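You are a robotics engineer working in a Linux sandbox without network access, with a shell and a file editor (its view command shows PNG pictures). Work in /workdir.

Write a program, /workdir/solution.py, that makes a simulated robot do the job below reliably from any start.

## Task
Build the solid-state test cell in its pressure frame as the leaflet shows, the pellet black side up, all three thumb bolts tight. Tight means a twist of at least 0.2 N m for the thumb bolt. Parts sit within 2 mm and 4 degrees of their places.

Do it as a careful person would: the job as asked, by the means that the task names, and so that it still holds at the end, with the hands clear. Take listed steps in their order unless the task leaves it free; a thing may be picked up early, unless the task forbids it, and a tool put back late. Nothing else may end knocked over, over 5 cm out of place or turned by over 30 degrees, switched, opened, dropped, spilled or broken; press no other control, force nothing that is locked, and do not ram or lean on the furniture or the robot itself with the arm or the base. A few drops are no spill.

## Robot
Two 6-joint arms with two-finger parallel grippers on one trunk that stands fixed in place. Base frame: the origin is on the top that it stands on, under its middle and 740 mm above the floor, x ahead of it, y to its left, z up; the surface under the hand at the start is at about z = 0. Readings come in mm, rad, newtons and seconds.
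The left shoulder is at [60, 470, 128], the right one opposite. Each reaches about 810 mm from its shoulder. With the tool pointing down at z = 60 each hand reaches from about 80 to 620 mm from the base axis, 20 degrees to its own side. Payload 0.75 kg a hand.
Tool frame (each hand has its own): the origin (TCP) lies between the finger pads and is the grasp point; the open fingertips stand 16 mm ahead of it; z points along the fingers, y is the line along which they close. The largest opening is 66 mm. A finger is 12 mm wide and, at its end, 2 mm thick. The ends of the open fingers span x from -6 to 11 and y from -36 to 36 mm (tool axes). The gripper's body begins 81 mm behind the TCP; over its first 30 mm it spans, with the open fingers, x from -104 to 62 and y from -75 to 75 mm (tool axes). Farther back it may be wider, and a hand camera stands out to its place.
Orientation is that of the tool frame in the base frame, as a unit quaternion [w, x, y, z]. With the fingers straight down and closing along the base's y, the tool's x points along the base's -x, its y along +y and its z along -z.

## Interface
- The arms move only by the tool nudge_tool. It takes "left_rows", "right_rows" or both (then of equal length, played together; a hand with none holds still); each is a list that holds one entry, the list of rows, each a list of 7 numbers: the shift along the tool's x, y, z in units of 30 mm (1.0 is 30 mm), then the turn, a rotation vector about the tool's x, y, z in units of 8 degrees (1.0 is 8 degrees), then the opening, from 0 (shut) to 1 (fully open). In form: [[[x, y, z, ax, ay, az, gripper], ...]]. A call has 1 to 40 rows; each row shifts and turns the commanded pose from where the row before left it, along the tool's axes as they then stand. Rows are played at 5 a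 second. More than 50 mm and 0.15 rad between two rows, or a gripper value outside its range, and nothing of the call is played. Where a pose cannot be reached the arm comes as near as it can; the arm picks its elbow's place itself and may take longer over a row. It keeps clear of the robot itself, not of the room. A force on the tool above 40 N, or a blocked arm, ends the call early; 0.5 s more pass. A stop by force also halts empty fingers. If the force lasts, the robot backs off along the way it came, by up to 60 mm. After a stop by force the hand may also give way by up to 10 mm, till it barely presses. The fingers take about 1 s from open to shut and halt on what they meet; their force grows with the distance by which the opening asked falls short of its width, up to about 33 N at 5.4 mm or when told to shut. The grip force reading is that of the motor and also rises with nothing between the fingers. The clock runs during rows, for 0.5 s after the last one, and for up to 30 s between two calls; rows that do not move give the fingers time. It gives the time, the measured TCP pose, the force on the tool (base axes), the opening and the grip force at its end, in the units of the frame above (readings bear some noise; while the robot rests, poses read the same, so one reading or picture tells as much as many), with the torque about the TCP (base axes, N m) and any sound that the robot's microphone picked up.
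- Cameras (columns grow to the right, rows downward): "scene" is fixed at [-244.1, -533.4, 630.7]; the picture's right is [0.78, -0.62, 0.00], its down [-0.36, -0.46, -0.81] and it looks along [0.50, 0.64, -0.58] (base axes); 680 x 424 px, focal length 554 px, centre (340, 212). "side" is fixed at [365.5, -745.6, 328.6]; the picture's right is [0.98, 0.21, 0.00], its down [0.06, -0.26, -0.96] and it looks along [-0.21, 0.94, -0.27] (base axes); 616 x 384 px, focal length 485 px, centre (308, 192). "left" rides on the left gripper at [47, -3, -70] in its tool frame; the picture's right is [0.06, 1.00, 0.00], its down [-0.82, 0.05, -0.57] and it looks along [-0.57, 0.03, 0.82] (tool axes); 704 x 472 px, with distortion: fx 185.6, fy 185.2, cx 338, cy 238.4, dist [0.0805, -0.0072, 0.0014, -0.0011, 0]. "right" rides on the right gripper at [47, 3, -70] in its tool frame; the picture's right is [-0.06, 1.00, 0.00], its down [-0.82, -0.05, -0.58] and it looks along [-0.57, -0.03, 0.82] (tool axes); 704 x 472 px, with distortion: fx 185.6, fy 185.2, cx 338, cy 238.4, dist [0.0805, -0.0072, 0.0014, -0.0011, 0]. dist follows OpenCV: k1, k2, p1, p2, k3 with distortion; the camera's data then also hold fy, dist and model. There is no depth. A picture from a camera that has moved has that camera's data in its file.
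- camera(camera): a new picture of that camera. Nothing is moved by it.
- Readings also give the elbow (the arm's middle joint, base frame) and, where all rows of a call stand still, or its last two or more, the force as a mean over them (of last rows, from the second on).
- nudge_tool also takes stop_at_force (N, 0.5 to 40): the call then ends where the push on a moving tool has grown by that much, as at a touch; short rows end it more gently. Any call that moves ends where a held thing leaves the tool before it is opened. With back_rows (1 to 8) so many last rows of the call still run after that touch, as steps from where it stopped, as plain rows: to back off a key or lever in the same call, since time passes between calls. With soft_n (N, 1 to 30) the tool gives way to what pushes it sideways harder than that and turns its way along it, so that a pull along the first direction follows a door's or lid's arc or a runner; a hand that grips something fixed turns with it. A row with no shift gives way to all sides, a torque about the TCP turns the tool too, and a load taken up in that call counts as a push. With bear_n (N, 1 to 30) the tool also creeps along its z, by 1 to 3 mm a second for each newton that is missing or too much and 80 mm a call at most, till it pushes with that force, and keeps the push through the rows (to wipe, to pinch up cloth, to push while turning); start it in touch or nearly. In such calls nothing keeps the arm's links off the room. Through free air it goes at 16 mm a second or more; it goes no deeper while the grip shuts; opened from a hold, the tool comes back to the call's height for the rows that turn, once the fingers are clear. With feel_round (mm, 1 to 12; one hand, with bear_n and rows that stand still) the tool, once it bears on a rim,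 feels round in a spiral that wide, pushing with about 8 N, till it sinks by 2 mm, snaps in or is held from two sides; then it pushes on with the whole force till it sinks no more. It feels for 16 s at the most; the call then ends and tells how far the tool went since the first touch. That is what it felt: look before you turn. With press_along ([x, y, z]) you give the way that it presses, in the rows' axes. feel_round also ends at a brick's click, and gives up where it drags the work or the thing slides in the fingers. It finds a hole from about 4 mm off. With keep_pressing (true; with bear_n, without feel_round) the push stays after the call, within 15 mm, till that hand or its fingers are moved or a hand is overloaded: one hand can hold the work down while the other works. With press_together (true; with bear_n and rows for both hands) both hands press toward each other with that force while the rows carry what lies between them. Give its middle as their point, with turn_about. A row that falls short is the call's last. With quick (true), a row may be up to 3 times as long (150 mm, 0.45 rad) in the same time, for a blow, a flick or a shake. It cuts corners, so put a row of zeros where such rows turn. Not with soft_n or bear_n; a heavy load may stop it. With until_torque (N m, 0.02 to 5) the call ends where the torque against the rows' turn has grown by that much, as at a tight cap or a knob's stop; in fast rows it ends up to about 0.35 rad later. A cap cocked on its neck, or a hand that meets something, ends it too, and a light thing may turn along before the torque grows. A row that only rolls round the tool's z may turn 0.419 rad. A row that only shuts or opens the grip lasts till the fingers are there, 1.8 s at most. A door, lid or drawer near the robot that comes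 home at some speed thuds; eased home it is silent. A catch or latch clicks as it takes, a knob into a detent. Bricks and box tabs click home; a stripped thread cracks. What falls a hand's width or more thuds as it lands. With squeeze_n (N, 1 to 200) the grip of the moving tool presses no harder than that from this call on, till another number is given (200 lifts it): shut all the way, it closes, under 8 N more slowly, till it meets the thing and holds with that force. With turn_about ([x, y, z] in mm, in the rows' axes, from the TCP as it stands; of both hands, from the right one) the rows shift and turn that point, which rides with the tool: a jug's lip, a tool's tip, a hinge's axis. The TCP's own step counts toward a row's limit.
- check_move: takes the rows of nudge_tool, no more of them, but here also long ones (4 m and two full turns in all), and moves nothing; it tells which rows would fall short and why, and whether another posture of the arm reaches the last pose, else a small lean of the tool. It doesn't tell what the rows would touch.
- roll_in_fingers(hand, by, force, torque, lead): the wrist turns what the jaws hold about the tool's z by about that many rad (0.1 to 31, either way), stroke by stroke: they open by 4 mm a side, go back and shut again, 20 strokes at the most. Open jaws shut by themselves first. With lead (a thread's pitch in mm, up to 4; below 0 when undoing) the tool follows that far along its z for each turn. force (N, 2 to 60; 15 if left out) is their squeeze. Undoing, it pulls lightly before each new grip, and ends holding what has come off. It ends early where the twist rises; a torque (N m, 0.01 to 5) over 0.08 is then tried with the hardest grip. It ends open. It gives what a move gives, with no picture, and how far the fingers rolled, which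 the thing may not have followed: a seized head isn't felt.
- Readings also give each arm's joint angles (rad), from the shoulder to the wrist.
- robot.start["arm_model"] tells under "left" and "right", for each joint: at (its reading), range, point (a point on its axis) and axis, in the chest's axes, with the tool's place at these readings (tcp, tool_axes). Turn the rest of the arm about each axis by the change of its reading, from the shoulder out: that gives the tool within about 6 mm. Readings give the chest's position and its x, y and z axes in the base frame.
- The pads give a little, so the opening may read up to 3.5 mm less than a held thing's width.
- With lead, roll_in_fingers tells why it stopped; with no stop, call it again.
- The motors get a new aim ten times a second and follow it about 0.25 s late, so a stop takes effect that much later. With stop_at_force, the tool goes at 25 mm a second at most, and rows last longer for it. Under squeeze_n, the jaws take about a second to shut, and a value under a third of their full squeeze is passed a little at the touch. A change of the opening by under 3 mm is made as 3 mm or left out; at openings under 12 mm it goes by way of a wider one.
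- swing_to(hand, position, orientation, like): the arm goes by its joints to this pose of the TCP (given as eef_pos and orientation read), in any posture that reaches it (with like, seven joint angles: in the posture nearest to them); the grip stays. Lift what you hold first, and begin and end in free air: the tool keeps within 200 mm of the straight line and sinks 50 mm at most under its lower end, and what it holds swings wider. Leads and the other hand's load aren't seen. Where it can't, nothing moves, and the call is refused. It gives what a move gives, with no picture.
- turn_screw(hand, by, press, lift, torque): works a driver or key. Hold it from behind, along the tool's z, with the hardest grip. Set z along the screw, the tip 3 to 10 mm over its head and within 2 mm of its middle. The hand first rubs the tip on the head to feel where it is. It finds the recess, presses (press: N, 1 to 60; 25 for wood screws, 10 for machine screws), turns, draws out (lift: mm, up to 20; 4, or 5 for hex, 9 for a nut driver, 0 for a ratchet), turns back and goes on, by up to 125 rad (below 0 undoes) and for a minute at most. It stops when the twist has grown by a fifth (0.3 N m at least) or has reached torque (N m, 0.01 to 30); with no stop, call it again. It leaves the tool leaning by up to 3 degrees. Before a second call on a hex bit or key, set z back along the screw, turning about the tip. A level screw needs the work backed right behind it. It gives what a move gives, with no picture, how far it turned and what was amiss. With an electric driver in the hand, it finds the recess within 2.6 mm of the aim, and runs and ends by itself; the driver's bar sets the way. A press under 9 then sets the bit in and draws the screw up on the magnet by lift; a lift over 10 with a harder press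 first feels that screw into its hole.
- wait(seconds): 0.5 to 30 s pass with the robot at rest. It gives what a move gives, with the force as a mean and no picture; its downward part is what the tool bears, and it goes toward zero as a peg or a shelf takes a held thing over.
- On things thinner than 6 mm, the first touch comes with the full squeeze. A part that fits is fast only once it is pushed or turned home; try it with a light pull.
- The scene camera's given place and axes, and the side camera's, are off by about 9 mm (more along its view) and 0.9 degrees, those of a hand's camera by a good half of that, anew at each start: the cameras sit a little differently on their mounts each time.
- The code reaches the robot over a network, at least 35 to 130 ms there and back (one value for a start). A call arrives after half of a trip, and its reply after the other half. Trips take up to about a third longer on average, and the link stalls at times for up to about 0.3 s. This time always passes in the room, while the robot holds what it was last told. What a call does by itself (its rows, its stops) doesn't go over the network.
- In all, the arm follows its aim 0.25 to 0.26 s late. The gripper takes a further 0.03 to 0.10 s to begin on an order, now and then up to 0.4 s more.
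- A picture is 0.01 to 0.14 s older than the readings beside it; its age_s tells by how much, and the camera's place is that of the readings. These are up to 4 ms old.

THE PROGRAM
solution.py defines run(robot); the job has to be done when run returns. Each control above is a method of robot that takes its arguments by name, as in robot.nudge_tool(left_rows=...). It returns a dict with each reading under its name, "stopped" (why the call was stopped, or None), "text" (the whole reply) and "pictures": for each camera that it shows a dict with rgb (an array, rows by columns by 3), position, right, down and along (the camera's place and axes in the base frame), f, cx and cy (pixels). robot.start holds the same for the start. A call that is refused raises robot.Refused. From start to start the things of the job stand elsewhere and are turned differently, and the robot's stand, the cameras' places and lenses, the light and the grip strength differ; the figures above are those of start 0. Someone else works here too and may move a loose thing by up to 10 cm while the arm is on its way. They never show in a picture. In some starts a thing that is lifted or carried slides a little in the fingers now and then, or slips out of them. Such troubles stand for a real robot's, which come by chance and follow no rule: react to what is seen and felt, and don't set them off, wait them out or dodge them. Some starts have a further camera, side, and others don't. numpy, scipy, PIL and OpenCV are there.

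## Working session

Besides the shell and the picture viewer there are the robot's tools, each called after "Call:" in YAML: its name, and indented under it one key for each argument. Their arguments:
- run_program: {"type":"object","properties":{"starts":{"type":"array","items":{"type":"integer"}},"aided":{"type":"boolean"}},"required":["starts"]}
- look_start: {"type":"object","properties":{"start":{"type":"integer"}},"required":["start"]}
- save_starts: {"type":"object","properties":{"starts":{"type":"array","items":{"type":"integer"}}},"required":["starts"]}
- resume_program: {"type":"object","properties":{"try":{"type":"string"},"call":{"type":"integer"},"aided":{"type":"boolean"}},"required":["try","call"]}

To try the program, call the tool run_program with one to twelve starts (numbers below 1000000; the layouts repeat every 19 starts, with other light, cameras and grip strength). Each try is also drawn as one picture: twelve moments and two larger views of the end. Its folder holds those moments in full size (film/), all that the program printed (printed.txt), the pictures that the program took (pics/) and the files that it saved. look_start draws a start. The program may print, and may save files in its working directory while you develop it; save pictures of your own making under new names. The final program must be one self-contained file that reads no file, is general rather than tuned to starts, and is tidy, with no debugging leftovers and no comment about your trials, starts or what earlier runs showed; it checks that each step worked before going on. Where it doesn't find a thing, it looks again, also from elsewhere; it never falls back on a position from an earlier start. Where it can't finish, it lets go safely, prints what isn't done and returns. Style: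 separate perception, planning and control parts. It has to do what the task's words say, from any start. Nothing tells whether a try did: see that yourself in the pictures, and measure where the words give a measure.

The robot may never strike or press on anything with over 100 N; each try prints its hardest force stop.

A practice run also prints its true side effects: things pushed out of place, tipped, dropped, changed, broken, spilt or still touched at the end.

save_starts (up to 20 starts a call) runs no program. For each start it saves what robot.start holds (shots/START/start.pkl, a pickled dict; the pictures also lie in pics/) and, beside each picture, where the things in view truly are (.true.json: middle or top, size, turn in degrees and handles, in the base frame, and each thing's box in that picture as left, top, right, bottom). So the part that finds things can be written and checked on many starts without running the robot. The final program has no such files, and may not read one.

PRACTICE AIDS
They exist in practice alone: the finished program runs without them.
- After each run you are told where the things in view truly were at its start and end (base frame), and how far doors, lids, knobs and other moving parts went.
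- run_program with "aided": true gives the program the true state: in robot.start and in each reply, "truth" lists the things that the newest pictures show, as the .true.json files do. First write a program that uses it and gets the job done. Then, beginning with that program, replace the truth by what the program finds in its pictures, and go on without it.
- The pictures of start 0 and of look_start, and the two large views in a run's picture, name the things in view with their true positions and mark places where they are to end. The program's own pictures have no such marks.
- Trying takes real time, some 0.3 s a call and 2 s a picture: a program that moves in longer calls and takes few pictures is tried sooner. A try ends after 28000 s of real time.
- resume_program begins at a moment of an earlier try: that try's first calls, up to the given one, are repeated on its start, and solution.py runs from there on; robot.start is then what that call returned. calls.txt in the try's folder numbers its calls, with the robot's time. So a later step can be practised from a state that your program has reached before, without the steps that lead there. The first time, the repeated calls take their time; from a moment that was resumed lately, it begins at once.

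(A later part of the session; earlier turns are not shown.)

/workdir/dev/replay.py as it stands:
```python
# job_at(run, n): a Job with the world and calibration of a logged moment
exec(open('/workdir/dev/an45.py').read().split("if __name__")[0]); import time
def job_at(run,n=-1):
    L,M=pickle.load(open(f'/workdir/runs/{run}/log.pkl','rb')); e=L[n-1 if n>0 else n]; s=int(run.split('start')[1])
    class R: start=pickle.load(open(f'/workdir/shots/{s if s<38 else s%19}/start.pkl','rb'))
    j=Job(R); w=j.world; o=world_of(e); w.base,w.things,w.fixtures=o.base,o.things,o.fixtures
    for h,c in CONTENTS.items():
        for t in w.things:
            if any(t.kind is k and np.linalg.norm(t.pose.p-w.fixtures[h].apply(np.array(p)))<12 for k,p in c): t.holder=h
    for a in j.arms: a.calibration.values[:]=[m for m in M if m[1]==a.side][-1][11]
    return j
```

```bash
cd /workdir; for s in 78 79 82 84 90 92 94 105 106 107 110 112; do echo == $s; grep -E "TAKE|STOP|RECOVER|found|SEAT.*False" runs/028_start$s/notes.txt | grep -B1 -A1 -E "STOP|RECOVER" | grep -v "^--" | grep -v "RECOVER the .* arm was stopped: stopped" | grep -v "no arm" | cut -c1-110; done
```

```text
== 78
 271 TAKE lower seal ring left 0 [316.53, 174.1, 22.0] 0
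 291 STOP stopped in row 5 (left hand): the held thing left the tool; the commanded pose is now the measured o
 297 TAKE lower seal ring left 0 [315.93, 173.18, 22.0] 0
1104 TAKE thumb bolt right 0 [321.12, -202.55, 3.5] 0
1306 STOP stopped in row 16 (right hand): the torque grew by the amount asked; the commanded pose is now the m
1479 STOP stopped in row 14 (left hand): the torque grew by the amount asked; the commanded pose is now the me
1641 STOP stopped in row 22 (left hand): the torque grew by the amount asked; the commanded pose is now the me
== 79
 235 TAKE steel piston left 0 [212.71, 312.77, 0.0] 0
 254 STOP stopped in row 13 (left hand): the held thing left the tool; the commanded pose is now the measured 
 275 found steel piston [243.08, 212.21, 0.0] tilt 0.0 yaw -0.0 middle [243.08, 212.21, 19.0] near [250.47, 15
 878 TAKE pressure plate right -8 [83.11, -270.84, 0.0] 0
 893 STOP stopped in row 6 (right hand): the held thing left the tool; the commanded pose is now the measured 
 916 found pressure plate [80.21, -271.78, 0.0] tilt 0.05 yaw 83.05 middle [80.21, -271.78, 6.8] near [80.62, 
1118 TAKE thumb bolt right 0 [317.01, -156.94, 3.5] 0
1350 STOP stopped in row 5 (left hand): the torque grew by the amount asked; the commanded pose is now the mea
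1516 STOP stopped in row 9 (left hand): the torque grew by the amount asked; the commanded pose is now the mea
1686 STOP stopped in row 11 (left hand): the torque grew by the amount asked; the commanded pose is now the me
== 82
 337 TAKE cell body left 25 [86.83, 95.3, 0.0] 0
 343 RECOVER the cell body is not where it was
 351 found cell body [80.68, 161.91, 0.0] tilt 0.0 yaw 0.0 middle [80.68, 161.91, 19.0] near [86.83, 95.3, 0.0
 536 TAKE upper seal ring left 0 [378.02, 161.39, 22.0] 0
 559 STOP stopped in row 5 (left hand): the held thing left the tool; the commanded pose is now the measured o
 564 TAKE upper seal ring left 0 [377.49, 161.41, 22.0] 0
 584 STOP stopped in row 3 (left hand): the held thing left the tool; the commanded pose is now the measured o
 590 TAKE upper seal ring left 0 [378.05, 160.79, 22.0] 0
 634 TAKE brass piston left 0 [170.88, 354.64, 0.0] 0
 651 STOP stopped in row 7 (left hand): the held thing left the tool; the commanded pose is now the measured o
 672 found brass piston [170.36, 354.81, 5.1] tilt 51.63 yaw -132.49 middle [164.01, 347.87, 12.54] near [172.
== 84
 297 TAKE lower seal ring left -4 [302.59, 201.41, 22.0] 0
 318 STOP stopped in row 4 (left hand): the held thing left the tool; the commanded pose is now the measured o
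 323 TAKE lower seal ring left -4 [303.0, 201.57, 22.0] 0
 350 STOP stopped in row 6 (left hand): the held thing left the tool; the commanded pose is now the measured o
 355 TAKE lower seal ring left 4 [303.03, 201.53, 22.0] 0
 376 STOP stopped in row 5 (left hand): the held thing left the tool; the commanded pose is now the measured o
 381 TAKE lower seal ring left -4 [302.3, 202.56, 22.0] 0
 409 STOP stopped in row 4 (left hand): the held thing left the tool; the commanded pose is now the measured o
 415 TAKE lower seal ring left -4 [301.71, 202.78, 22.0] 0
 438 STOP stopped in row 5 (left hand): the held thing left the tool; the commanded pose is now the measured o
 444 TAKE lower seal ring left -4 [301.45, 202.32, 22.0] 0
1202 TAKE thumb bolt right 16 [368.77, -184.16, 3.5] 0
1521 STOP stopped in row 8 (left hand): the torque grew by the amount asked; the commanded pose is now the mea
1688 STOP stopped in row 10 (left hand): the torque grew by the amount asked; the commanded pose is now the me
1964 STOP stopped in row 4 (left hand): the torque grew by the amount asked; the commanded pose is now the mea
== 90
 518 TAKE upper seal ring left 0 [306.36, 169.5, 22.0] 0
 542 STOP stopped in row 5 (left hand): the held thing left the tool; the commanded pose is now the measured o
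 548 TAKE upper seal ring left 0 [307.93, 168.71, 22.0] 0
1107 TAKE thumb bolt right 8 [302.53, -118.91, 3.5] 0
1318 STOP stopped in row 10 (right hand): the torque grew by the amount asked; the commanded pose is now the m
1504 STOP stopped in row 16 (left hand): the torque grew by the amount asked; the commanded pose is now the me
1667 STOP stopped in row 9 (left hand): the torque grew by the amount asked; the commanded pose is now the mea
== 92
 269 TAKE lower seal ring left 0 [411.0, 186.55, 22.0] 0
 301 STOP stopped in row 6 (left hand): the held thing left the tool; the commanded pose is now the measured o
 307 TAKE lower seal ring left 0 [410.94, 186.33, 22.0] 0
 544 TAKE upper seal ring left 0 [409.15, 232.68, 22.0] 0
 568 STOP stopped in row 5 (left hand): the held thing left the tool; the commanded pose is now the measured o
 574 TAKE upper seal ring left 0 [409.65, 232.35, 22.0] 0
 956 TAKE thumb bolt right 35 [444.11, -218.04, 3.5] 0
 968 RECOVER the thumb bolt is not where it was
 986 found thumb bolt [442.89, -217.68, 3.5] tilt 0.0 yaw -93.58 middle [442.89, -217.68, 63.0] near [444.11, 
1057 TAKE thumb bolt left 45 [447.21, -112.93, 3.5] 0
1073 RECOVER the thumb bolt is not where it was
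1102 found thumb bolt [445.47, -112.51, 3.5] tilt 0.0 yaw -93.58 middle [445.47, -112.51, 63.0] near [447.21, 
1175 TAKE thumb bolt right 25 [442.89, -217.68, 3.5] 0
1180 RECOVER the thumb bolt is not where it was
1199 found thumb bolt [443.02, -217.77, 3.5] tilt 0.0 yaw -93.58 middle [443.02, -217.77, 63.0] near [442.89, 
1199 TAKE thumb bolt right 25 [443.02, -217.77, 3.5] 0
1449 STOP stopped in row 3 (left hand): the torque grew by the amount asked; the commanded pose is now the mea
1613 STOP stopped in row 9 (left hand): the torque grew by the amount asked; the commanded pose is now the mea
1782 STOP stopped in row 13 (left hand): the torque grew by the amount asked; the commanded pose is now the me
== 94
 499 TAKE upper seal ring left 4 [423.84, 172.32, 22.0] 0
 520 STOP stopped in row 5 (left hand): the held thing left the tool; the commanded pose is now the measured o
 525 TAKE upper seal ring left 4 [424.12, 171.97, 22.0] 0
 548 STOP stopped in row 5 (left hand): the held thing left the tool; the commanded pose is now the measured o
 553 TAKE upper seal ring left 4 [425.07, 170.93, 22.0] 0
 821 TAKE pressure plate right -8 [136.47, -117.32, 0.0] 0
 826 RECOVER the pressure plate is not where it was
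 842 found pressure plate [141.32, -175.98, 0.0] tilt 0.0 yaw 19.1 middle [141.32, -175.98, 6.8] near [136.47,
1008 TAKE thumb bolt right 0 [444.4, -206.11, 3.5] 0
1229 STOP stopped in row 7 (right hand): the torque grew by the amount asked; the commanded pose is now the me
1400 STOP stopped in row 12 (right hand): the torque grew by the amount asked; the commanded pose is now the m
1576 STOP stopped in row 18 (left hand): the torque grew by the amount asked; the commanded pose is now the me
== 105
1210 SEAT thumb bolt False
1210 RECOVER the thumb bolt is not where it was
1232 found thumb bolt [299.82, -37.84, 13.29] tilt 0.0 yaw -36.84 middle [299.82, -37.84, 72.79] near [300.43,
1348 SEAT thumb bolt False
1348 RECOVER the thumb bolt is not where it was
1370 found thumb bolt [299.38, -38.09, 13.31] tilt 0.0 yaw -36.77 middle [299.38, -38.09, 72.81] near [300.39,
1469 SEAT thumb bolt False
1469 RECOVER the thumb bolt is not where it was
1491 found thumb bolt [299.47, -38.23, 12.84] tilt 0.0 yaw -36.87 middle [299.47, -38.23, 72.34] near [300.01,
1591 SEAT thumb bolt False
1591 RECOVER the thumb bolt is not where it was
1613 found thumb bolt [299.24, -38.5, 13.32] tilt 0.0 yaw -36.9 middle [299.24, -38.5, 72.82] near [299.82, -3
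1725 SEAT thumb bolt False
1725 RECOVER the thumb bolt is not where it was
1747 found thumb bolt [299.38, -38.51, 13.03] tilt 0.0 yaw -36.89 middle [299.38, -38.51, 72.53] near [300.14,
1860 SEAT thumb bolt False
1860 RECOVER the thumb bolt is not where it was
1882 found thumb bolt [299.09, -38.99, 13.5] tilt 0.0 yaw -36.53 middle [299.09, -38.99, 73.0] near [300.3, -3
2096 SEAT thumb bolt False
2096 RECOVER the thumb bolt is not where it was
2119 found thumb bolt [298.99, -38.89, 13.26] tilt 0.0 yaw -37.44 middle [298.99, -38.89, 72.76] near [300.23,
2215 SEAT thumb bolt False
2215 RECOVER the thumb bolt is not where it was
2237 found thumb bolt [298.82, -39.13, 13.14] tilt 0.0 yaw -37.85 middle [298.82, -39.13, 72.64] near [299.99,
== 106
 283 TAKE lower seal ring right 4 [203.41, 71.74, 22.0] 0
 318 STOP stopped in row 6 (right hand): the held thing left the tool; the commanded pose is now the measured 
 323 TAKE lower seal ring right 4 [203.47, 71.3, 22.0] 0
 596 TAKE upper seal ring left -4 [203.1, 116.92, 22.0] 0
 616 STOP stopped in row 4 (left hand): the held thing left the tool; the commanded pose is now the measured o
 621 TAKE upper seal ring left -4 [203.37, 117.07, 22.0] 0
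 898 TAKE pressure plate right 54 [-32.3, -313.06, 0.0] 0
 907 RECOVER the right arm was stopped: out of reach
 913 TAKE pressure plate right 54 [-32.3, -313.06, 0.0] 0
 917 RECOVER the right arm was stopped: out of reach
 922 TAKE pressure plate right 54 [-32.3, -313.06, 0.0] 0
 930 RECOVER the right arm was stopped: out of reach
 936 TAKE pressure plate right 54 [-31.76, -313.95, 0.0] 0
 941 RECOVER the right arm was stopped: out of reach
 946 TAKE pressure plate right 54 [-31.76, -313.95, 0.0] 0
 950 RECOVER the right arm was stopped: out of reach
 955 TAKE pressure plate right 54 [-31.76, -313.95, 0.0] 0
 959 RECOVER the right arm was stopped: out of reach
 964 TAKE pressure plate right 61 [-31.76, -313.95, 0.0] 0
1309 SEAT thumb bolt False
1309 RECOVER the thumb bolt is not where it was
1329 found thumb bolt [187.24, -116.45, 13.81] tilt 0.0 yaw -96.27 middle [187.24, -116.45, 73.31] near [188.7
1409 SEAT thumb bolt False
1409 RECOVER the thumb bolt is not where it was
1431 found thumb bolt [187.95, -117.12, 13.69] tilt 0.0 yaw -96.17 middle [187.95, -117.12, 73.19] near [188.3
1503 SEAT thumb bolt False
1503 RECOVER the thumb bolt is not where it was
1524 found thumb bolt [187.75, -117.21, 13.71] tilt 0.0 yaw -95.9 middle [187.75, -117.21, 73.21] near [188.3,
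1609 SEAT thumb bolt False
1609 RECOVER the thumb bolt is not where it was
1630 found thumb bolt [187.58, -117.12, 13.66] tilt 0.0 yaw -95.95 middle [187.58, -117.12, 73.16] near [188.0
1630 TAKE thumb bolt right 0 [187.58, -117.12, 13.66] 0
1945 STOP stopped in row 10 (right hand): the torque grew by the amount asked; the commanded pose is now the m
2108 STOP stopped in row 15 (right hand): the torque grew by the amount asked; the commanded pose is now the m
2297 STOP stopped in row 3 (left hand): the torque grew by the amount asked; the commanded pose is now the mea
== 107
1122 TAKE thumb bolt right 25 [352.0, -141.0, 3.5] 0
1454 STOP stopped in row 13 (left hand): the torque grew by the amount asked; the commanded pose is now the me
1731 STOP stopped in row 13 (left hand): the torque grew by the amount asked; the commanded pose is now the me
1903 STOP stopped in row 10 (left hand): the torque grew by the amount asked; the commanded pose is now the me
== 110
 318 TAKE lower seal ring left 0 [274.47, 174.91, 22.0] 0
 341 STOP stopped in row 4 (left hand): the held thing left the tool; the commanded pose is now the measured o
 347 TAKE lower seal ring left 0 [273.68, 174.89, 22.0] 0
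 601 TAKE brass piston left -4 [164.73, 350.95, 0.0] 0
 615 STOP stopped in row 7 (left hand): the held thing left the tool; the commanded pose is now the measured o
 634 found brass piston [163.72, 349.55, 5.1] tilt 51.63 yaw -137.95 middle [156.73, 343.24, 12.54] near [164.
== 112
 204 TAKE steel piston right -8 [289.08, -2.59, 0.0] 0
 218 RECOVER the steel piston is not where it was
 236 found steel piston [260.32, -47.88, 0.0] tilt 0.0 yaw -0.0 middle [260.32, -47.88, 19.0] near [289.08, -2
 279 TAKE lower seal ring left -16 [266.68, 186.72, 22.0] 0
 306 STOP stopped in row 4 (left hand): the held thing left the tool; the commanded pose is now the measured o
 311 TAKE lower seal ring left 16 [267.04, 185.79, 22.0] 0
 599 TAKE upper seal ring left -16 [258.46, 231.43, 22.0] 0
 634 STOP stopped in row 6 (left hand): the held thing left the tool; the commanded pose is now the measured o
 639 TAKE upper seal ring left 16 [259.45, 231.6, 22.0] 0
1166 TAKE thumb bolt right -4 [238.46, -203.97, 3.5] 0
1501 STOP stopped in row 5 (right hand): the torque grew by the amount asked; the commanded pose is now the me
1729 STOP stopped in row 5 (right hand): the torque grew by the amount asked; the commanded pose is now the me
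1896 STOP stopped in row 18 (right hand): the torque grew by the amount asked; the commanded pose is now the m
1922 STOP stopped in row 6 (right hand): the torque grew by the amount asked; the commanded pose is now the me
```

```bash
cd /workdir; cat dev/mv.py; sed -n '/ 297 TAKE/,/ 490 /p' runs/028_start84/notes.txt | cut -c1-170 | head -60; grep -n "" runs/028_start84/calls.txt | sed -n '/ 31[0-9]\.[0-9]* s/p' | cut -c1-260 | head -20; head -c 600 runs/028_start84/calls.txt
```

```text
exec(open('/workdir/dev/replay.py').read())
run,t0,t1=sys.argv[1],float(sys.argv[2]),float(sys.argv[3])
j=job_at(run); L,M=pickle.load(open(f'/workdir/runs/{run}/log.pkl','rb'))
for m in M:
    if t0<=m[6]<=t1:
        a=[a for a in j.arms if a.side==m[1]][0]; T=a.calibration.tool(m[5])
        print('%.1f'%m[6],m[0],m[1],'pinch',T.apply(PINCH),'tipz %.2f'%T.apply(FINGER_HULL[:2])[:,2].min(),np.array(yaw_and_lean(T))/DEG,'F',np.array(m[10]),'ang',m[5],'aim-ang',(m[3]-m[5])/TICK)
 297 TAKE lower seal ring left -4 [302.59, 201.41, 22.0] 0
 302   loose #53 [0.34, 0.51, -0.23] 0.99 65 [-0.3, 0.84, 0.47]
 313   floor -1.02 4.6
 316   loose #54 [0.06, -0.35, 0.06] 0.95 65 
 318 STOP stopped in row 4 (left hand): the held thing left the tool; the commanded pose is now the measured one
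 318 RECOVER the left arm was stopped: stopped in row 4 (left hand): the held thing left the tool; the commanded pose is now the measured one
 323 TAKE lower seal ring left -4 [303.0, 201.57, 22.0] 0
 328   loose #55 [-0.16, 0.59, -0.15] 0.99 65 [-0.43, 0.84, 0.49]
 344   floor -1.17 5.7
 347   loose #56 [0.18, -0.64, 0.19] 0.97 65 
 350 STOP stopped in row 6 (left hand): the held thing left the tool; the commanded pose is now the measured one
 350 RECOVER the left arm was stopped: stopped in row 6 (left hand): the held thing left the tool; the commanded pose is now the measured one
 355 TAKE lower seal ring left 4 [303.03, 201.53, 22.0] 0
 360   loose #57 [-0.77, 1.09, -0.2] 0.95 65 [-0.31, 0.84, 0.47]
 372   floor -1.07 7.7
 374   loose #58 [0.05, -0.06, 0.05] 0.85 65 
 376 STOP stopped in row 5 (left hand): the held thing left the tool; the commanded pose is now the measured one
 376 RECOVER the left arm was stopped: stopped in row 5 (left hand): the held thing left the tool; the commanded pose is now the measured one
 381 TAKE lower seal ring left -4 [302.3, 202.56, 22.0] 0
 386   loose #59 [-0.17, -0.2, -0.2] 0.99 65 [-0.19, 0.86, 0.49]
 404   floor -1.28 6.2
 407   loose #60 [-0.42, 0.42, 0.07] 0.98 65 
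 409 STOP stopped in row 4 (left hand): the held thing left the tool; the commanded pose is now the measured one
 409 RECOVER the left arm was stopped: stopped in row 4 (left hand): the held thing left the tool; the commanded pose is now the measured one
 415 TAKE lower seal ring left -4 [301.71, 202.78, 22.0] 0
 421   loose #61 [0.01, -0.34, -0.09] 0.98 65 [-0.4, 0.8, 0.46]
 434   floor -0.99 6.0
 437   loose #62 [-0.28, -0.11, 0.11] 0.87 65 
 438 STOP stopped in row 5 (left hand): the held thing left the tool; the commanded pose is now the measured one
 438 RECOVER the left arm was stopped: stopped in row 5 (left hand): the held thing left the tool; the commanded pose is now the measured one
 444 TAKE lower seal ring left -4 [301.45, 202.32, 22.0] 0
 451   loose #63 [-0.14, 1.28, -0.17] 0.99 65 [-0.18, 0.88, 0.52]
 463   floor -0.95 6.3
 465   loose #64 [0.47, 0.09, -0.0] 0.97 65 
 468   loose #65 [-0.09, 0.46, 0.1] 0.89 54 
 470   held #66 [0.02, 0.03, 0.13] [-0.04, -0.16, -0.0] 0.76 54 z 56.56
 470   hold [2.38, 0.03, 14.91] 21.8 3.7
 475   held #67 [0.0, -0.01, 0.1] [0.08, 0.05, 0.01] 0.8 54 z 83.51
 475   base #67 [0.34, -0.41, 0.17, -0.12]
 475   fitted steel piston [-0.12, 0.11, 27.2] 0.09 0.89 52
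 501   feed 26.0 30 end -25.1(-0.3,0.1)5N | 3.5(-0.4,0.2)1 3.3(-0.0,-1.1)0 3.2(-0.2,0.0)0 1.7(0.4,0.0)0 1.3(0.3,0.4)1 1.0(0.3,0.3)1 -0.0(0.3,0.6)0 -1.5(-0.4,0.7)-0 -2.1(-
 501   held #68 [0.19, -0.03, -0.13] [-0.06, 0.03, -0.0] 0.87 16 z 40.17
 501   base #68 [-0.36, 0.15, 0.26, 0.06]
 501   fitted steel piston [-0.4, 0.16, 27.14] 0.16 0.76 69
 507   base #69 [0.43, 0.19, 0.09, -0.06]
 507   fitted steel piston [0.06, -0.04, 27.06] 0.08 0.71 94
 507   fitted lower seal ring [0.25, -0.4, 38.85] 0.08 0.98 28
 507 SEAT lower seal ring True
 507 TAKE cell body left -4 [351.08, 133.83, 0.0] 0
 512   loose #70 [-0.19, 0.58, -0.73] 0.85 211 [0.02, 0.24, 0.27]
 517   loose #71 [-0.14, -0.06, 0.16] 0.84 208 
 522   loose #72 [0.97, -0.01, -0.38] 0.81 152 
 525   hold [-0.12, 0.0, 34.4] 29.0 12.1
 531   held #73 [0.03, -0.09, 0.08] [0.04, 0.04, 0.0] 0.87 152 z 81.95
 531   base #73 [-0.07, -0.07, 0.26, 0.01]
 531   fitted steel piston [-1.04, -1.9, 27.24] 0.07 0.99 18
 559   feed 22.0 33 end -22.6(-0.2,-0.2)4N | 1.8(0.9,0.5)1 1.8(0.4,0.5)-2 1.9(0.4,0.4)-2 4.5(0.8,-0.6)-0 2.2(0.6,-0.2)0 2.0(0.6,-0.3)-0 2.4(0.0,-0.1)-1 1.9(0.0,-0.2)1 1.8
 559   held #74 [-0.01, 0.01, 0.02] [0.01, -0.01, -0.0] 0.87 152 z 42.63
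 559   base #74 [0.02, -0.26, 0.35, -0.11]
 559   fitted steel piston [0.03, 0.0, 27.35] 0.11 0.0 0
216:216 310.5 s swing_to
217:217 311.3 s swing_to
218:218 312.1 s swing_to
219:219 312.9 s swing_to
220:220 313.7 s swing_to
221:221 314.9 s nudge_tool
222:222 315.7 s swing_to
223:223 316.5 s swing_to
224:224 316.6 s camera
225:225 318.1 s nudge_tool
226:226 318.9 s swing_to
1 1.4 s nudge_tool
2 1.5 s camera
3 3.0 s nudge_tool
4 3.1 s camera
5 4.7 s nudge_tool
6 4.8 s camera
7 6.3 s nudge_tool
8 6.4 s camera
9 10.7 s nudge_tool
10 11.5 s swing_to
11 13.7 s nudge_tool
12 14.6 s swing_to
13 14.6 s camera
14 16.9 s nudge_tool
15 17.7 s swing_to
16 17.7 s camera
17 19.6 s nudge_tool
18 20.4 s swing_to
19 20.4 s camera
20 25.3 s nudge_tool
21 26.1 s swing_to
22 26.2 s camera
23 28.4 s nudge_tool
24 29.2 s swing_to
25 29.2 s camera
26 31.5 s nudge_tool
27 32.3 s swing_to
28 32.4 s camera
29 39.4 s nudge_tool
30 40.2 s swing_to
31 40.3 s camera
32 42.3 s nudge_tool
33 43
```

```bash
cd /workdir; wc -l src/*; ls runs | tail -15; cat dev/mk.sh
```

```text
   114 src/10_geometry.py
    78 src/20_kinematics.py
   178 src/30_picture.py
   225 src/40_shapes.py
   121 src/45_parts.py
    83 src/50_calibration.py
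   353 src/60_search.py
   262 src/70_planning.py
   266 src/75_transfers.py
   229 src/80_control.py
   163 src/85_scout.py
   469 src/90_job.py
  2541 total
027_start89
027_start91
027_start93
028_start105
028_start106
028_start107
028_start110
028_start112
028_start78
028_start79
028_start82
028_start84
028_start90
028_start92
028_start94
#!/bin/sh
cd /workdir; cat src/*.py "$@" > solution.py; python3 -m py_compile solution.py
```

```bash
cd /workdir; cat src/90_job*
```

```text
# =====================================================================
# Control: handling the parts
# =====================================================================

SEEKING = [(0, 0), (0, 0), (1, 0), (-1, 0), (0, 1), (0, -1), (0, 0), (1.2, 1.2), (-1.2, -1.2), (1.2, -1.2), (-1.2, 1.2),
           (2.4, 0), (-2.4, 0), (0, 2.4), (0, -2.4)]


class Fitter:
    """Takes parts and puts them down, watching each move with the hand's camera."""

    def __init__(self, scout):
        self.scout, self.arms, self.world = scout, scout.arms, scout.world

    def sight(self, arm, thing, place, reach, height_doubt):
        """Measures a part that is expected at a place. The height found holds the arm's own error there."""
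        picture = arm.look()
        fit = see_loose(picture, thing, place, self.world, reach, height_doubt)
        if reach < 5 and (fit.points < 10 or fit.support < 0.4 or (fit.support < 0.6 and apart(fit.pose.p, place.p) > 4.0)):
            return Fit(place)
        if fit.support < 0.4 or (reach > 5 and fit.support < 0.7 and LOOKS[thing.kind.shape].likeness([picture], fit.pose) < 0.15):
            raise Missing(thing)
        thing.pose = Pose(at_height(fit.pose.p, thing.pose.p[2]), fit.pose.R)
        return fit

    def take(self, grip):
        arm, thing, kind = grip.arm, grip.thing, grip.kind
        place = planned = thing.pose

        def tool(height=0.0):
            return grip.tool(place, place.yaw - planned.yaw).shifted(UP * height)

        doubt = 0.3 if kind.thin else 0.7 + 1.5 * yaw_and_lean(tool())[1] ** 2
        gap = tool().apply(FINGER_HULL[:2])[:, 2].min() - floor_under(tool().apply(PINCH), self.world.solids([thing]))
        by_feel = kind.thin or gap < 3.0
        thing.grips_tried.append((arm, grip.yaw, grip.lean))
        self.scout.visit(arm, [])
        arm.travel(tool(lift_off(kind)))
        place = self.sight(arm, thing, place, 15.0 if thing.holder is None else 8.0, doubt).pose
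        arm.set_fingers(spread(kind))
        arm.follow([straight(arm.tool, tool(lift_off(kind))), straight(tool(lift_off(kind)), tool(5.0 if by_feel else 2.0))], 50.0)
        if by_feel:
            place, doubt = thing.pose, 0.3
            place = place.shifted(UP * (arm.feel_floor(tool(-gap)) + max(0.0, 0.4 - gap)))
            arm.glide(tool(0.5))
        arm.settle(tool(0.5), 1.0, tries=4)
        place = self.sight(arm, thing, place, 3.0, doubt).pose
        for tries_left in range(3 * kind.thin, -1, -1):        # the arm wanders a little while the fingers shut
            arm.settle(tool(), 0.7, tries=10 if by_feel else 7, height_tolerance=0.5 if by_feel else 1.3)
            arm.shut_fingers(200.0 if place.fallen else kind.squeeze, kind.shut)
            if not tries_left or abs(arm.miss(tool(), PINCH)[2]) < 1.0:
                break
            arm.set_fingers(spread(kind))
        fit = self.sight(arm, thing, place, 3.0, min(doubt, 0.7))
        arm.hold = Hold(thing, kind, arm.tool.inverse() @ fit.pose, fit.support, arm.tool)
        if not arm.gripped:
            arm.hold = None
            raise Missing(thing)
        arm.rise(lift_off(kind))
        if kind.shape is RING:
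            self.watch_hold(arm)

    def watch_hold(self, arm):
        """A picture, in which the held part is measured anew. A ring is too soft to be felt in the fingers."""
        picture = arm.look()
        fit = see_held(picture, arm.hold, self.world)
        arm.slipped |= arm.hold.kind.shape is RING and not shows_ring(picture, fit.pose)
        if not arm.gripped:
            raise Trouble("the %s has left the fingers" % arm.hold.kind.name)
        if fit.support > 0.45:
            arm.hold.update(picture.tool.inverse() @ fit.pose)
        return picture

    def watch_from_above(self, arm, over):
        """Measures the part that is held over a place. A bolt is moved aside for that: its tip doesn't show over a hole."""
        hold, pictures = arm.hold, []
        if hold.kind is not Kinds.bolt:
            return self.watch_hold(arm)
        arm.rise(over.p[2] - (arm.tool @ hold.pose).p[2])
        tool = carrying(arm, over)
        for aside in (tool.shifted(side * tool.R[:, 1]) for side in (13.0, -13.0)):
            if yaw_and_lean(tool)[1] > -10 * DEG and arm.planner.reaches(aside):
                arm.glide(aside)
                pictures.append(self.watch_hold(arm))
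        if pictures:
            hold.pose = hold.anchor = see_bolt_tip(pictures, hold.pose)
        arm.glide(carrying(arm, over))
        return pictures[-1] if pictures else self.watch_hold(arm)

    def watch_frame(self, picture, hold=None):
        """The base as this picture has it."""
        base = see_base(picture, self.world, hold)
        if base is not None:
            self.world.move_base(base)
        return base or self.world.base

    def watch_mates(self, picture, base, kind, hold=None):
        """Measures the fitted parts that centre a kind of part anew. False if they don't show."""
        mates = self.world.fitted(*kind.mates)
        if not mates:
            return True
        expected = Pose(mates[0].fitted.p * [0.6, 0.6, 1.0], mates[0].fitted.R)
        fit = see_fitted(picture, mates, base @ expected, self.world, hold, 0.7)
        if fit.support < 0.5 or fit.points < 45:
            return False
        for mate in mates:
            mate.fitted = settled(base.inverse() @ fit.pose, mate.kind.seat)
        return True

    def centred(self, kind, spot):
        """A spot in the frame, moved along with the parts that centre this kind of part."""
        mates = self.world.fitted(*kind.mates)
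        return mates[0].fitted.apply(spot) if mates else spot

    def aim_point(self, picture, hold, spot):
        """Where in this picture the held part has to enter the frame."""
        base = self.watch_frame(picture, hold)
        self.watch_mates(picture, base, hold.kind, hold)
        return base @ Pose(at_height(self.centred(hold.kind, spot), hold.kind.entry))

    def insert(self, transfer, spot):
        arm, thing, kind = transfer.grip.arm, transfer.grip.thing, transfer.grip.kind
        over = self.world.base @ Pose(at_height(spot, kind.entry + HOVER))
        thing.bound_for = spot
        arm.travel(transfer.tool(over))
        entry = self.seek(arm, over, kind.entry - kind.release, lambda picture: self.aim_point(picture, arm.hold, spot))
        self.let_go(arm)
        if not self.check_seat(thing, [arm.look()], self.world.base.local(entry.p)):
            raise Missing(thing)

    def seek(self, arm, over, depth, find_entry):
        """Lowers the held part into its place, trying a little to each side where it stands on a rim."""
        hold, kind = arm.hold, arm.hold.kind
        picture = self.watch_from_above(arm, over)
        entry = find_entry(picture)
        for count, offset in enumerate(SEEKING):
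            if kind is Kinds.bolt and count % 3 == 1:
                entry = find_entry(self.watch_from_above(arm, over))
            aside = rot_z(arm.tool.yaw) @ np.r_[offset, 0.0] * kind.play
            self.feed(arm, carrying(arm, entry.shifted(aside)), depth)
            picture = self.watch_hold(arm)
            entry, part = find_entry(picture), picture.tool @ hold.pose
            is_in = depth + part.p[2] - entry.p[2] < min(3.0, 0.55 * depth)
            if kind is Kinds.upper_ring:        # the fingertips may meet the rim before it has sunk
                is_in = apart(part.p, entry.p) < (1.2 if is_in else 0.6)
            if is_in and (kind is not Kinds.pellet or self.drop_in(arm)):
                return entry
        raise Trouble("the %s won't go in" % kind.name)

    def feed(self, arm, tool, depth):
        """From just above a pose down by depth, or until the held part meets something."""
        point = arm.hold.pose.p
        arm.rise(-arm.miss(tool, point)[2] + 2.0)
        arm.glide(tool.shifted(UP * 3.0), 30.0)
        arm.settle(tool.shifted(UP * 2.5), 0.5 * arm.hold.kind.play, point)
        if depth > 14.0:
            mouth = 8.0 if depth < 40.0 else 18.0
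            if arm.lower(tool.shifted(-UP * mouth), point) > 2.0:
                return
            if depth > 40.0:
                arm.glide(tool.shifted(-UP * (depth - 10.0)), 30.0)
            if arm.lower(tool.shifted(-UP * (depth - 4.0)), point, 2.5) > 2.0:
                return
        arm.lower(tool.shifted(-UP * (depth + 2.5 * (arm.hold.kind is not Kinds.pellet))), point)

    def drop_in(self, arm):
        """Lets the pellet fall down the bore, and feels for it. The fingertips have no more room there."""
        arm.relax()
        arm.set_fingers(arm.opening + 3.4)
        arm.shut_fingers(arm.hold.kind.squeeze)
        return not arm.gripped

    def let_go(self, arm):
        thing, kind = arm.hold.thing, arm.hold.kind
        thing.pose, thing.holder, thing.grips_tried = settled(arm.tool @ arm.hold.pose), None, []
        if arm.gripped:
            arm.relax()
            arm.set_fingers(kind.width + 10.0)
        arm.hold = None
        arm.rise(lift_off(kind))
        arm.set_fingers(OPEN)

    def check_seat(self, thing, pictures, place):
        """True if the part sits at its place in the frame; looks from elsewhere too, if these pictures leave a doubt."""
        before, thing.fitted = thing.pose, Pose(at_height(place, thing.kind.seat))
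        self.world.move_base(self.world.base)
        if not any(self.seated(picture, thing) for picture in pictures):
            seen = [self.seated(picture, thing) for picture in self.scout.look_round(thing.pose.p, 170.0, 3)]
            if sum(seen) <= len(seen) / 2:
                thing.pose, thing.fitted = before, None
        return thing.fitted is not None

    def seated(self, picture, thing):
        base = self.watch_frame(picture)
        mates_show = self.watch_mates(picture, base, thing.kind)
        if thing.kind is Kinds.pellet:
            return mates_show and shows_pellet(picture, base.apply(at_height(self.centred(thing.kind, CENTRE), Kinds.brass_piston.seat)))
        fit = see_fitted(picture, [thing], base @ thing.fitted, self.world, None, 2.0)
        found = base.inverse() @ fit.pose
        if (fit.support < 0.45 or apart(found.p, self.centred(thing.kind, thing.bound_for)) > 2.2 or found.tilt > 4 * DEG
                or (thing.kind.shape is RING and not shows_ring(picture, fit.pose))):
            return False
        thing.fitted = settled(found, thing.kind.seat)
        return True

    def set_down(self, arm, place, tool, depth=0.0):
        """Puts the held part down outside the frame, with about this pose of the tool; it sinks by depth into a holder."""
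        hold, entry = arm.hold, place.shifted(UP * depth)
        arm.travel(tool.shifted(UP * (depth + HOVER)))
        if depth:
            self.seek(arm, entry.shifted(UP * HOVER), depth, lambda picture: entry)
        else:
            self.watch_hold(arm)
            arm.feel_floor(carrying(arm, entry), hold.pose.p)
        self.let_go(arm)
        hold.thing.pose = Pose(at_height(hold.thing.pose.p, place.p[2]), place.R if place.fallen else hold.thing.pose.R)

    def put_down(self, arm):
        """Sets the held part down on whatever lies under it."""
        hold, part = arm.hold, arm.tool @ arm.hold.pose
        height = lowest(hold.kind.shape, part) - floor_under(part.p, self.world.solids([hold.thing]))
        arm.feel_floor(arm.tool.shifted(-UP * max(height, 0.0)), hold.pose.p)
        self.let_go(arm)

    def put_back(self, arm):
        """Takes the held part back to where it came from, or sets it down after that has failed twice."""
        hold, thing, holder, tried = arm.hold, arm.hold.thing, arm.hold.thing.holder, arm.hold.thing.grips_tried
        hold.returns += 1
        if hold.returns > 2:
            return self.put_down(arm)
        over_frame = BASE.distance(self.world.base.local((arm.tool @ hold.pose).p)[None, :2])[0] < 0
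        arm.rise(max(thing.kind.entry + HOVER - (arm.tool @ hold.pose).p[2], 5.0) if over_frame else 15.0)
        self.set_down(arm, thing.pose, hold.taken_at, RACK.height - thing.pose.p[2] if holder is RACK else 0.0)
        thing.holder, thing.bound_for, thing.grips_tried = holder, None, tried

    def rake(self, raking):
        """Draws a part nearer in short pulls, so that it doesn't drift aside, and puts the sleeve back."""
        arm, part, away = raking.grip.arm, raking.part, heading(raking.yaw)
        (above, low), goal = raking.tools()[:2], raking.start - raking.pull * away

        def behind(shift):
            return carrying(arm, raking.sleeve(part.pose.p + shift))

        self.take(raking.grip)
        arm.travel(above)
        self.watch_hold(arm)
        for farther in (0.0, 4.0, 8.0):
            arm.glide(behind(farther * away).shifted(above.p - low.p))
            if arm.lower(behind(farther * away), arm.hold.pose.p, 2.5) < 2.0:
                break
            arm.rise(10.0)
        for _ in range(int(raking.pull / 25.0) + 2):
            fit = see_loose(self.watch_hold(arm), part, part.pose, self.world, 9.0, 1.5)
            part.pose = settled(fit.pose, 0.0) if fit.support > 0.5 else part.pose
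            pull = min((part.pose.p - goal) @ away, 25.0)
            if pull < 4.0:
                break
            arm.glide(behind(CENTRE))
            arm.glide(behind(-(pull + raking.SLACK) * away), 20.0)
            part.pose, part.grips_tried = part.pose.shifted(-pull * away), []
            arm.glide(behind(CENTRE))
        arm.rise(above.p[2] - low.p[2])
        self.put_back(arm)


class Turner:
    """Runs a bolt down stroke by stroke, then tightens it."""

    SNUG, TIGHT, PLENTY = 0.12, 0.31, 0.38      # N m; the reading holds some friction beside the bolt's 0.2

    def __init__(self, fitter, strokes):
        self.fitter, self.world = fitter, fitter.world
        self.strokes, self.arm, self.bolt = strokes, strokes.arm, strokes.bolt

    def tighten(self):
        arm, strokes = self.arm, self.strokes
        self.fitter.scout.visit(arm, [])
        arm.travel(strokes.tool(strokes.first).shifted(UP * 25))
        self.watch()
        arm.set_fingers(38.0)
        arm.glide(strokes.tool(strokes.first).shifted(UP * 1.5))
        for count in range(int(60.0 / (strokes.first - strokes.last))):
            self.take_hold(10.0, watch=count % 4 == 0)
            snug = arm.turn(strokes.arc(strokes.first, strokes.last), self.SNUG)
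            self.go_back()
            if snug and self.torque_up():
                break
        else:
            raise Trouble("a thumb bolt turns but doesn't get tight")
        arm.set_fingers(44.0)
        arm.rise(25.0)
        arm.set_fingers(OPEN)
        if self.watch() > BOLT_TIGHT + 2.5:
            raise Trouble("a thumb bolt is tight before it is down")

    def watch(self):
        """Measures the bolt's head anew; returns the height of its tip."""
        picture = self.arm.look()
        base = self.fitter.watch_frame(picture)
        fit = fit_pose(picture, BOLT, self.bolt.pose, [1.0, 1.0, 2.5, 0.002, 0.002, 0.001], 4.0,
                       self.world.blockers(self.bolt.pose.p, [self.bolt]))
        if fit.support > 0.5:
            self.bolt.pose = fit.pose
            self.bolt.fitted = Pose(at_height(self.bolt.fitted.p, base.local(fit.pose.p)[2]))
        return self.bolt.fitted.p[2]

    def take_hold(self, squeeze, watch):
        arm, strokes = self.arm, self.strokes
        if watch:
            self.watch()
        arm.settle(strokes.tool(strokes.first), 0.8, HUB, 4)
        arm.shut_fingers(squeeze)
        if not -4.0 < arm.opening - Kinds.bolt.width < 1.5:
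            raise Trouble("the fingers have missed a thumb bolt's head")

    def go_back(self):
        arm, strokes = self.arm, self.strokes
        arm.set_fingers(36.0)
        if strokes.lean:
            yaw = strokes.first + wrap(arm.tool.yaw - strokes.first)
            arm.follow([strokes.arc(yaw, strokes.first)], 170.0)
        else:
            arm.step(strokes.tool(strokes.first), HUB, learn=False)

    def torque_up(self):
        """Turns on in short steps with a hard grip. True once the twist is high enough."""
        arm, strokes, yaw, twist = self.arm, self.strokes, self.strokes.first, 0.0
        self.take_hold(200.0, watch=True)
        while twist < self.PLENTY and yaw > strokes.first - 0.5:
            yaw -= 0.03
            arm.step(strokes.tool(yaw), HUB, 4.0, learn=False)
            twist = max(twist, arm.reading("moment")[2])
        arm.relax()
        if twist < self.TIGHT:
            self.go_back()
        return twist >= self.TIGHT


# =====================================================================
# The job
# =====================================================================

class Job:
    TRIES = 9

    def __init__(self, robot):
        self.world, link = World(), Link(robot)
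        self.arms = [Arm(link, side, self.world) for side in ("left", "right")]
        self.scout = Scout(self.arms, self.world)
        self.fitter = Fitter(self.scout)
        self.to_fit, self.to_tighten = list(LEAFLET_STEPS), len(BOLT_PLACES)

    def build(self):
        self.scout.survey()
        self.put_far_places_first()
        while self.to_fit:
            self.persist(self.fit, *self.to_fit[0])
            print("fitted:", self.to_fit.pop(0)[0].name)
        for bolt in self.world.fitted(BOLT):
            self.persist(self.tighten, bolt)
            self.to_tighten -= 1
            print("tight: thumb bolt")
        make_room(self.arms)

    def put_far_places_first(self):
        """The places farthest from the rack get the first choice of sleeves and bolts."""
        rack, kinds = self.world.base.local(self.world.fixtures[RACK].p), [kind for kind, _ in self.to_fit]
        self.to_fit.sort(key=lambda step: (kinds.index(step[0]), -apart(step[1], rack)))

    def persist(self, step, *arguments):
        """Repeats a step, setting things right in between, until it tells that it is done."""
        trouble = None
        for _ in range(self.TRIES):
            try:
                if trouble is not None:
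                    trouble, last = None, trouble
                    self.recover(last)
                if step(*arguments):
                    return
            except Trouble as new:
                trouble = new
                print("trouble:", trouble)
        raise trouble or Trouble("a step doesn't come to an end")

    def fit(self, kind, spot):
        """Fits a part, or first brings it to where it is easier to take. True once it is fitted."""
        world, place = self.world, self.world.base @ Pose(at_height(spot, kind.seat))
        if any(thing.kind is kind and apart(thing.fitted.p, spot) < 10 for thing in world.fitted(kind.shape)):
            return True
        things = world.unfitted(kind)
        if not things:
            raise Trouble("no %s was found" % kind.name)
        if any(map(self.rake_in, world.unfitted(Kinds.plate) if kind is Kinds.sleeve else things)):
            return False
        groups = [[thing for thing in things if thing.pose.fallen == fallen] for fallen in (True, False)]
        transfer = next(filter(None, (plan_next(self.arms, world, group, place) for group in groups if group)), None)
        if transfer is None:
            raise Trouble("no arm can bring the %s to its place" % kind.name)
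        self.fitter.take(transfer.grip)
        if transfer.place is place:
            self.fitter.insert(transfer, spot)
        else:
            self.fitter.set_down(transfer.grip.arm, transfer.place, transfer.tool(transfer.place))
        return transfer.place is place

    def rake_in(self, part):
        """Draws a loose part nearer if no hand gets hold of it where it stands. True if that was done."""
        most = 70 if len(part.grips_tried) < 3 else 58
        if part.kind not in LOOSE or part.pose.fallen or can_take(self.arms, self.world, part, leans_within(-20, most)):
            return False
        raking = plan_raking(self.arms, self.world, part)
        if raking is not None:
            self.fitter.rake(raking)
        return raking is not None

    def tighten(self, bolt):
        strokes = plan_strokes(self.arms, self.world, bolt)
        if strokes is None:
            raise Trouble("no arm has room to turn a thumb bolt")
        Turner(self.fitter, strokes).tighten()
        return True

    def recover(self, trouble):
        for thing, point in self.free_hands():
            at_place = thing.bound_for is not None and apart(self.world.base.local(point), thing.bound_for) < 25.0
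            if not (at_place and self.fitter.check_seat(thing, [], thing.bound_for)):
                thing.bound_for = None
                self.scout.find(thing, point)
        if isinstance(trouble, Missing) and trouble.what is BASE:
            self.scout.find_base()
        elif isinstance(trouble, Missing):
            trouble.what.bound_for = None
            self.scout.find(trouble.what, trouble.what.pose.p)

    def free_hands(self):
        """Puts back what the hands hold and lifts them clear. Returns the parts that have slipped out, and where."""
        lost = []
        for arm in self.arms:
            arm.relax()
            if arm.gripped:
                self.fitter.put_back(arm)
            elif arm.hold is not None:
                lost.append((arm.hold.thing, arm.tool.apply(PINCH)))
                arm.hold = None
            if arm.tool.p[2] < 190.0:
                arm.set_fingers(min(arm.opening + 10.0, OPEN))
                arm.rise(35.0)
        return lost

    def give_up(self, trouble):
        for _ in range(4):
            try:
                self.free_hands()
                make_room(self.arms)
                break
            except Trouble as further:
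                print("trouble:", further)
        undone = ["fit the " + kind.name for kind, _ in self.to_fit] + ["tighten a thumb bolt"] * self.to_tighten
        print("Stopped because %s. Not done: %s." % (trouble, ", ".join(undone) or "clear the hands"))


def run(robot):
    job = Job(robot)
    try:
        job.build()
    except Trouble as trouble:
        job.give_up(trouble)
```

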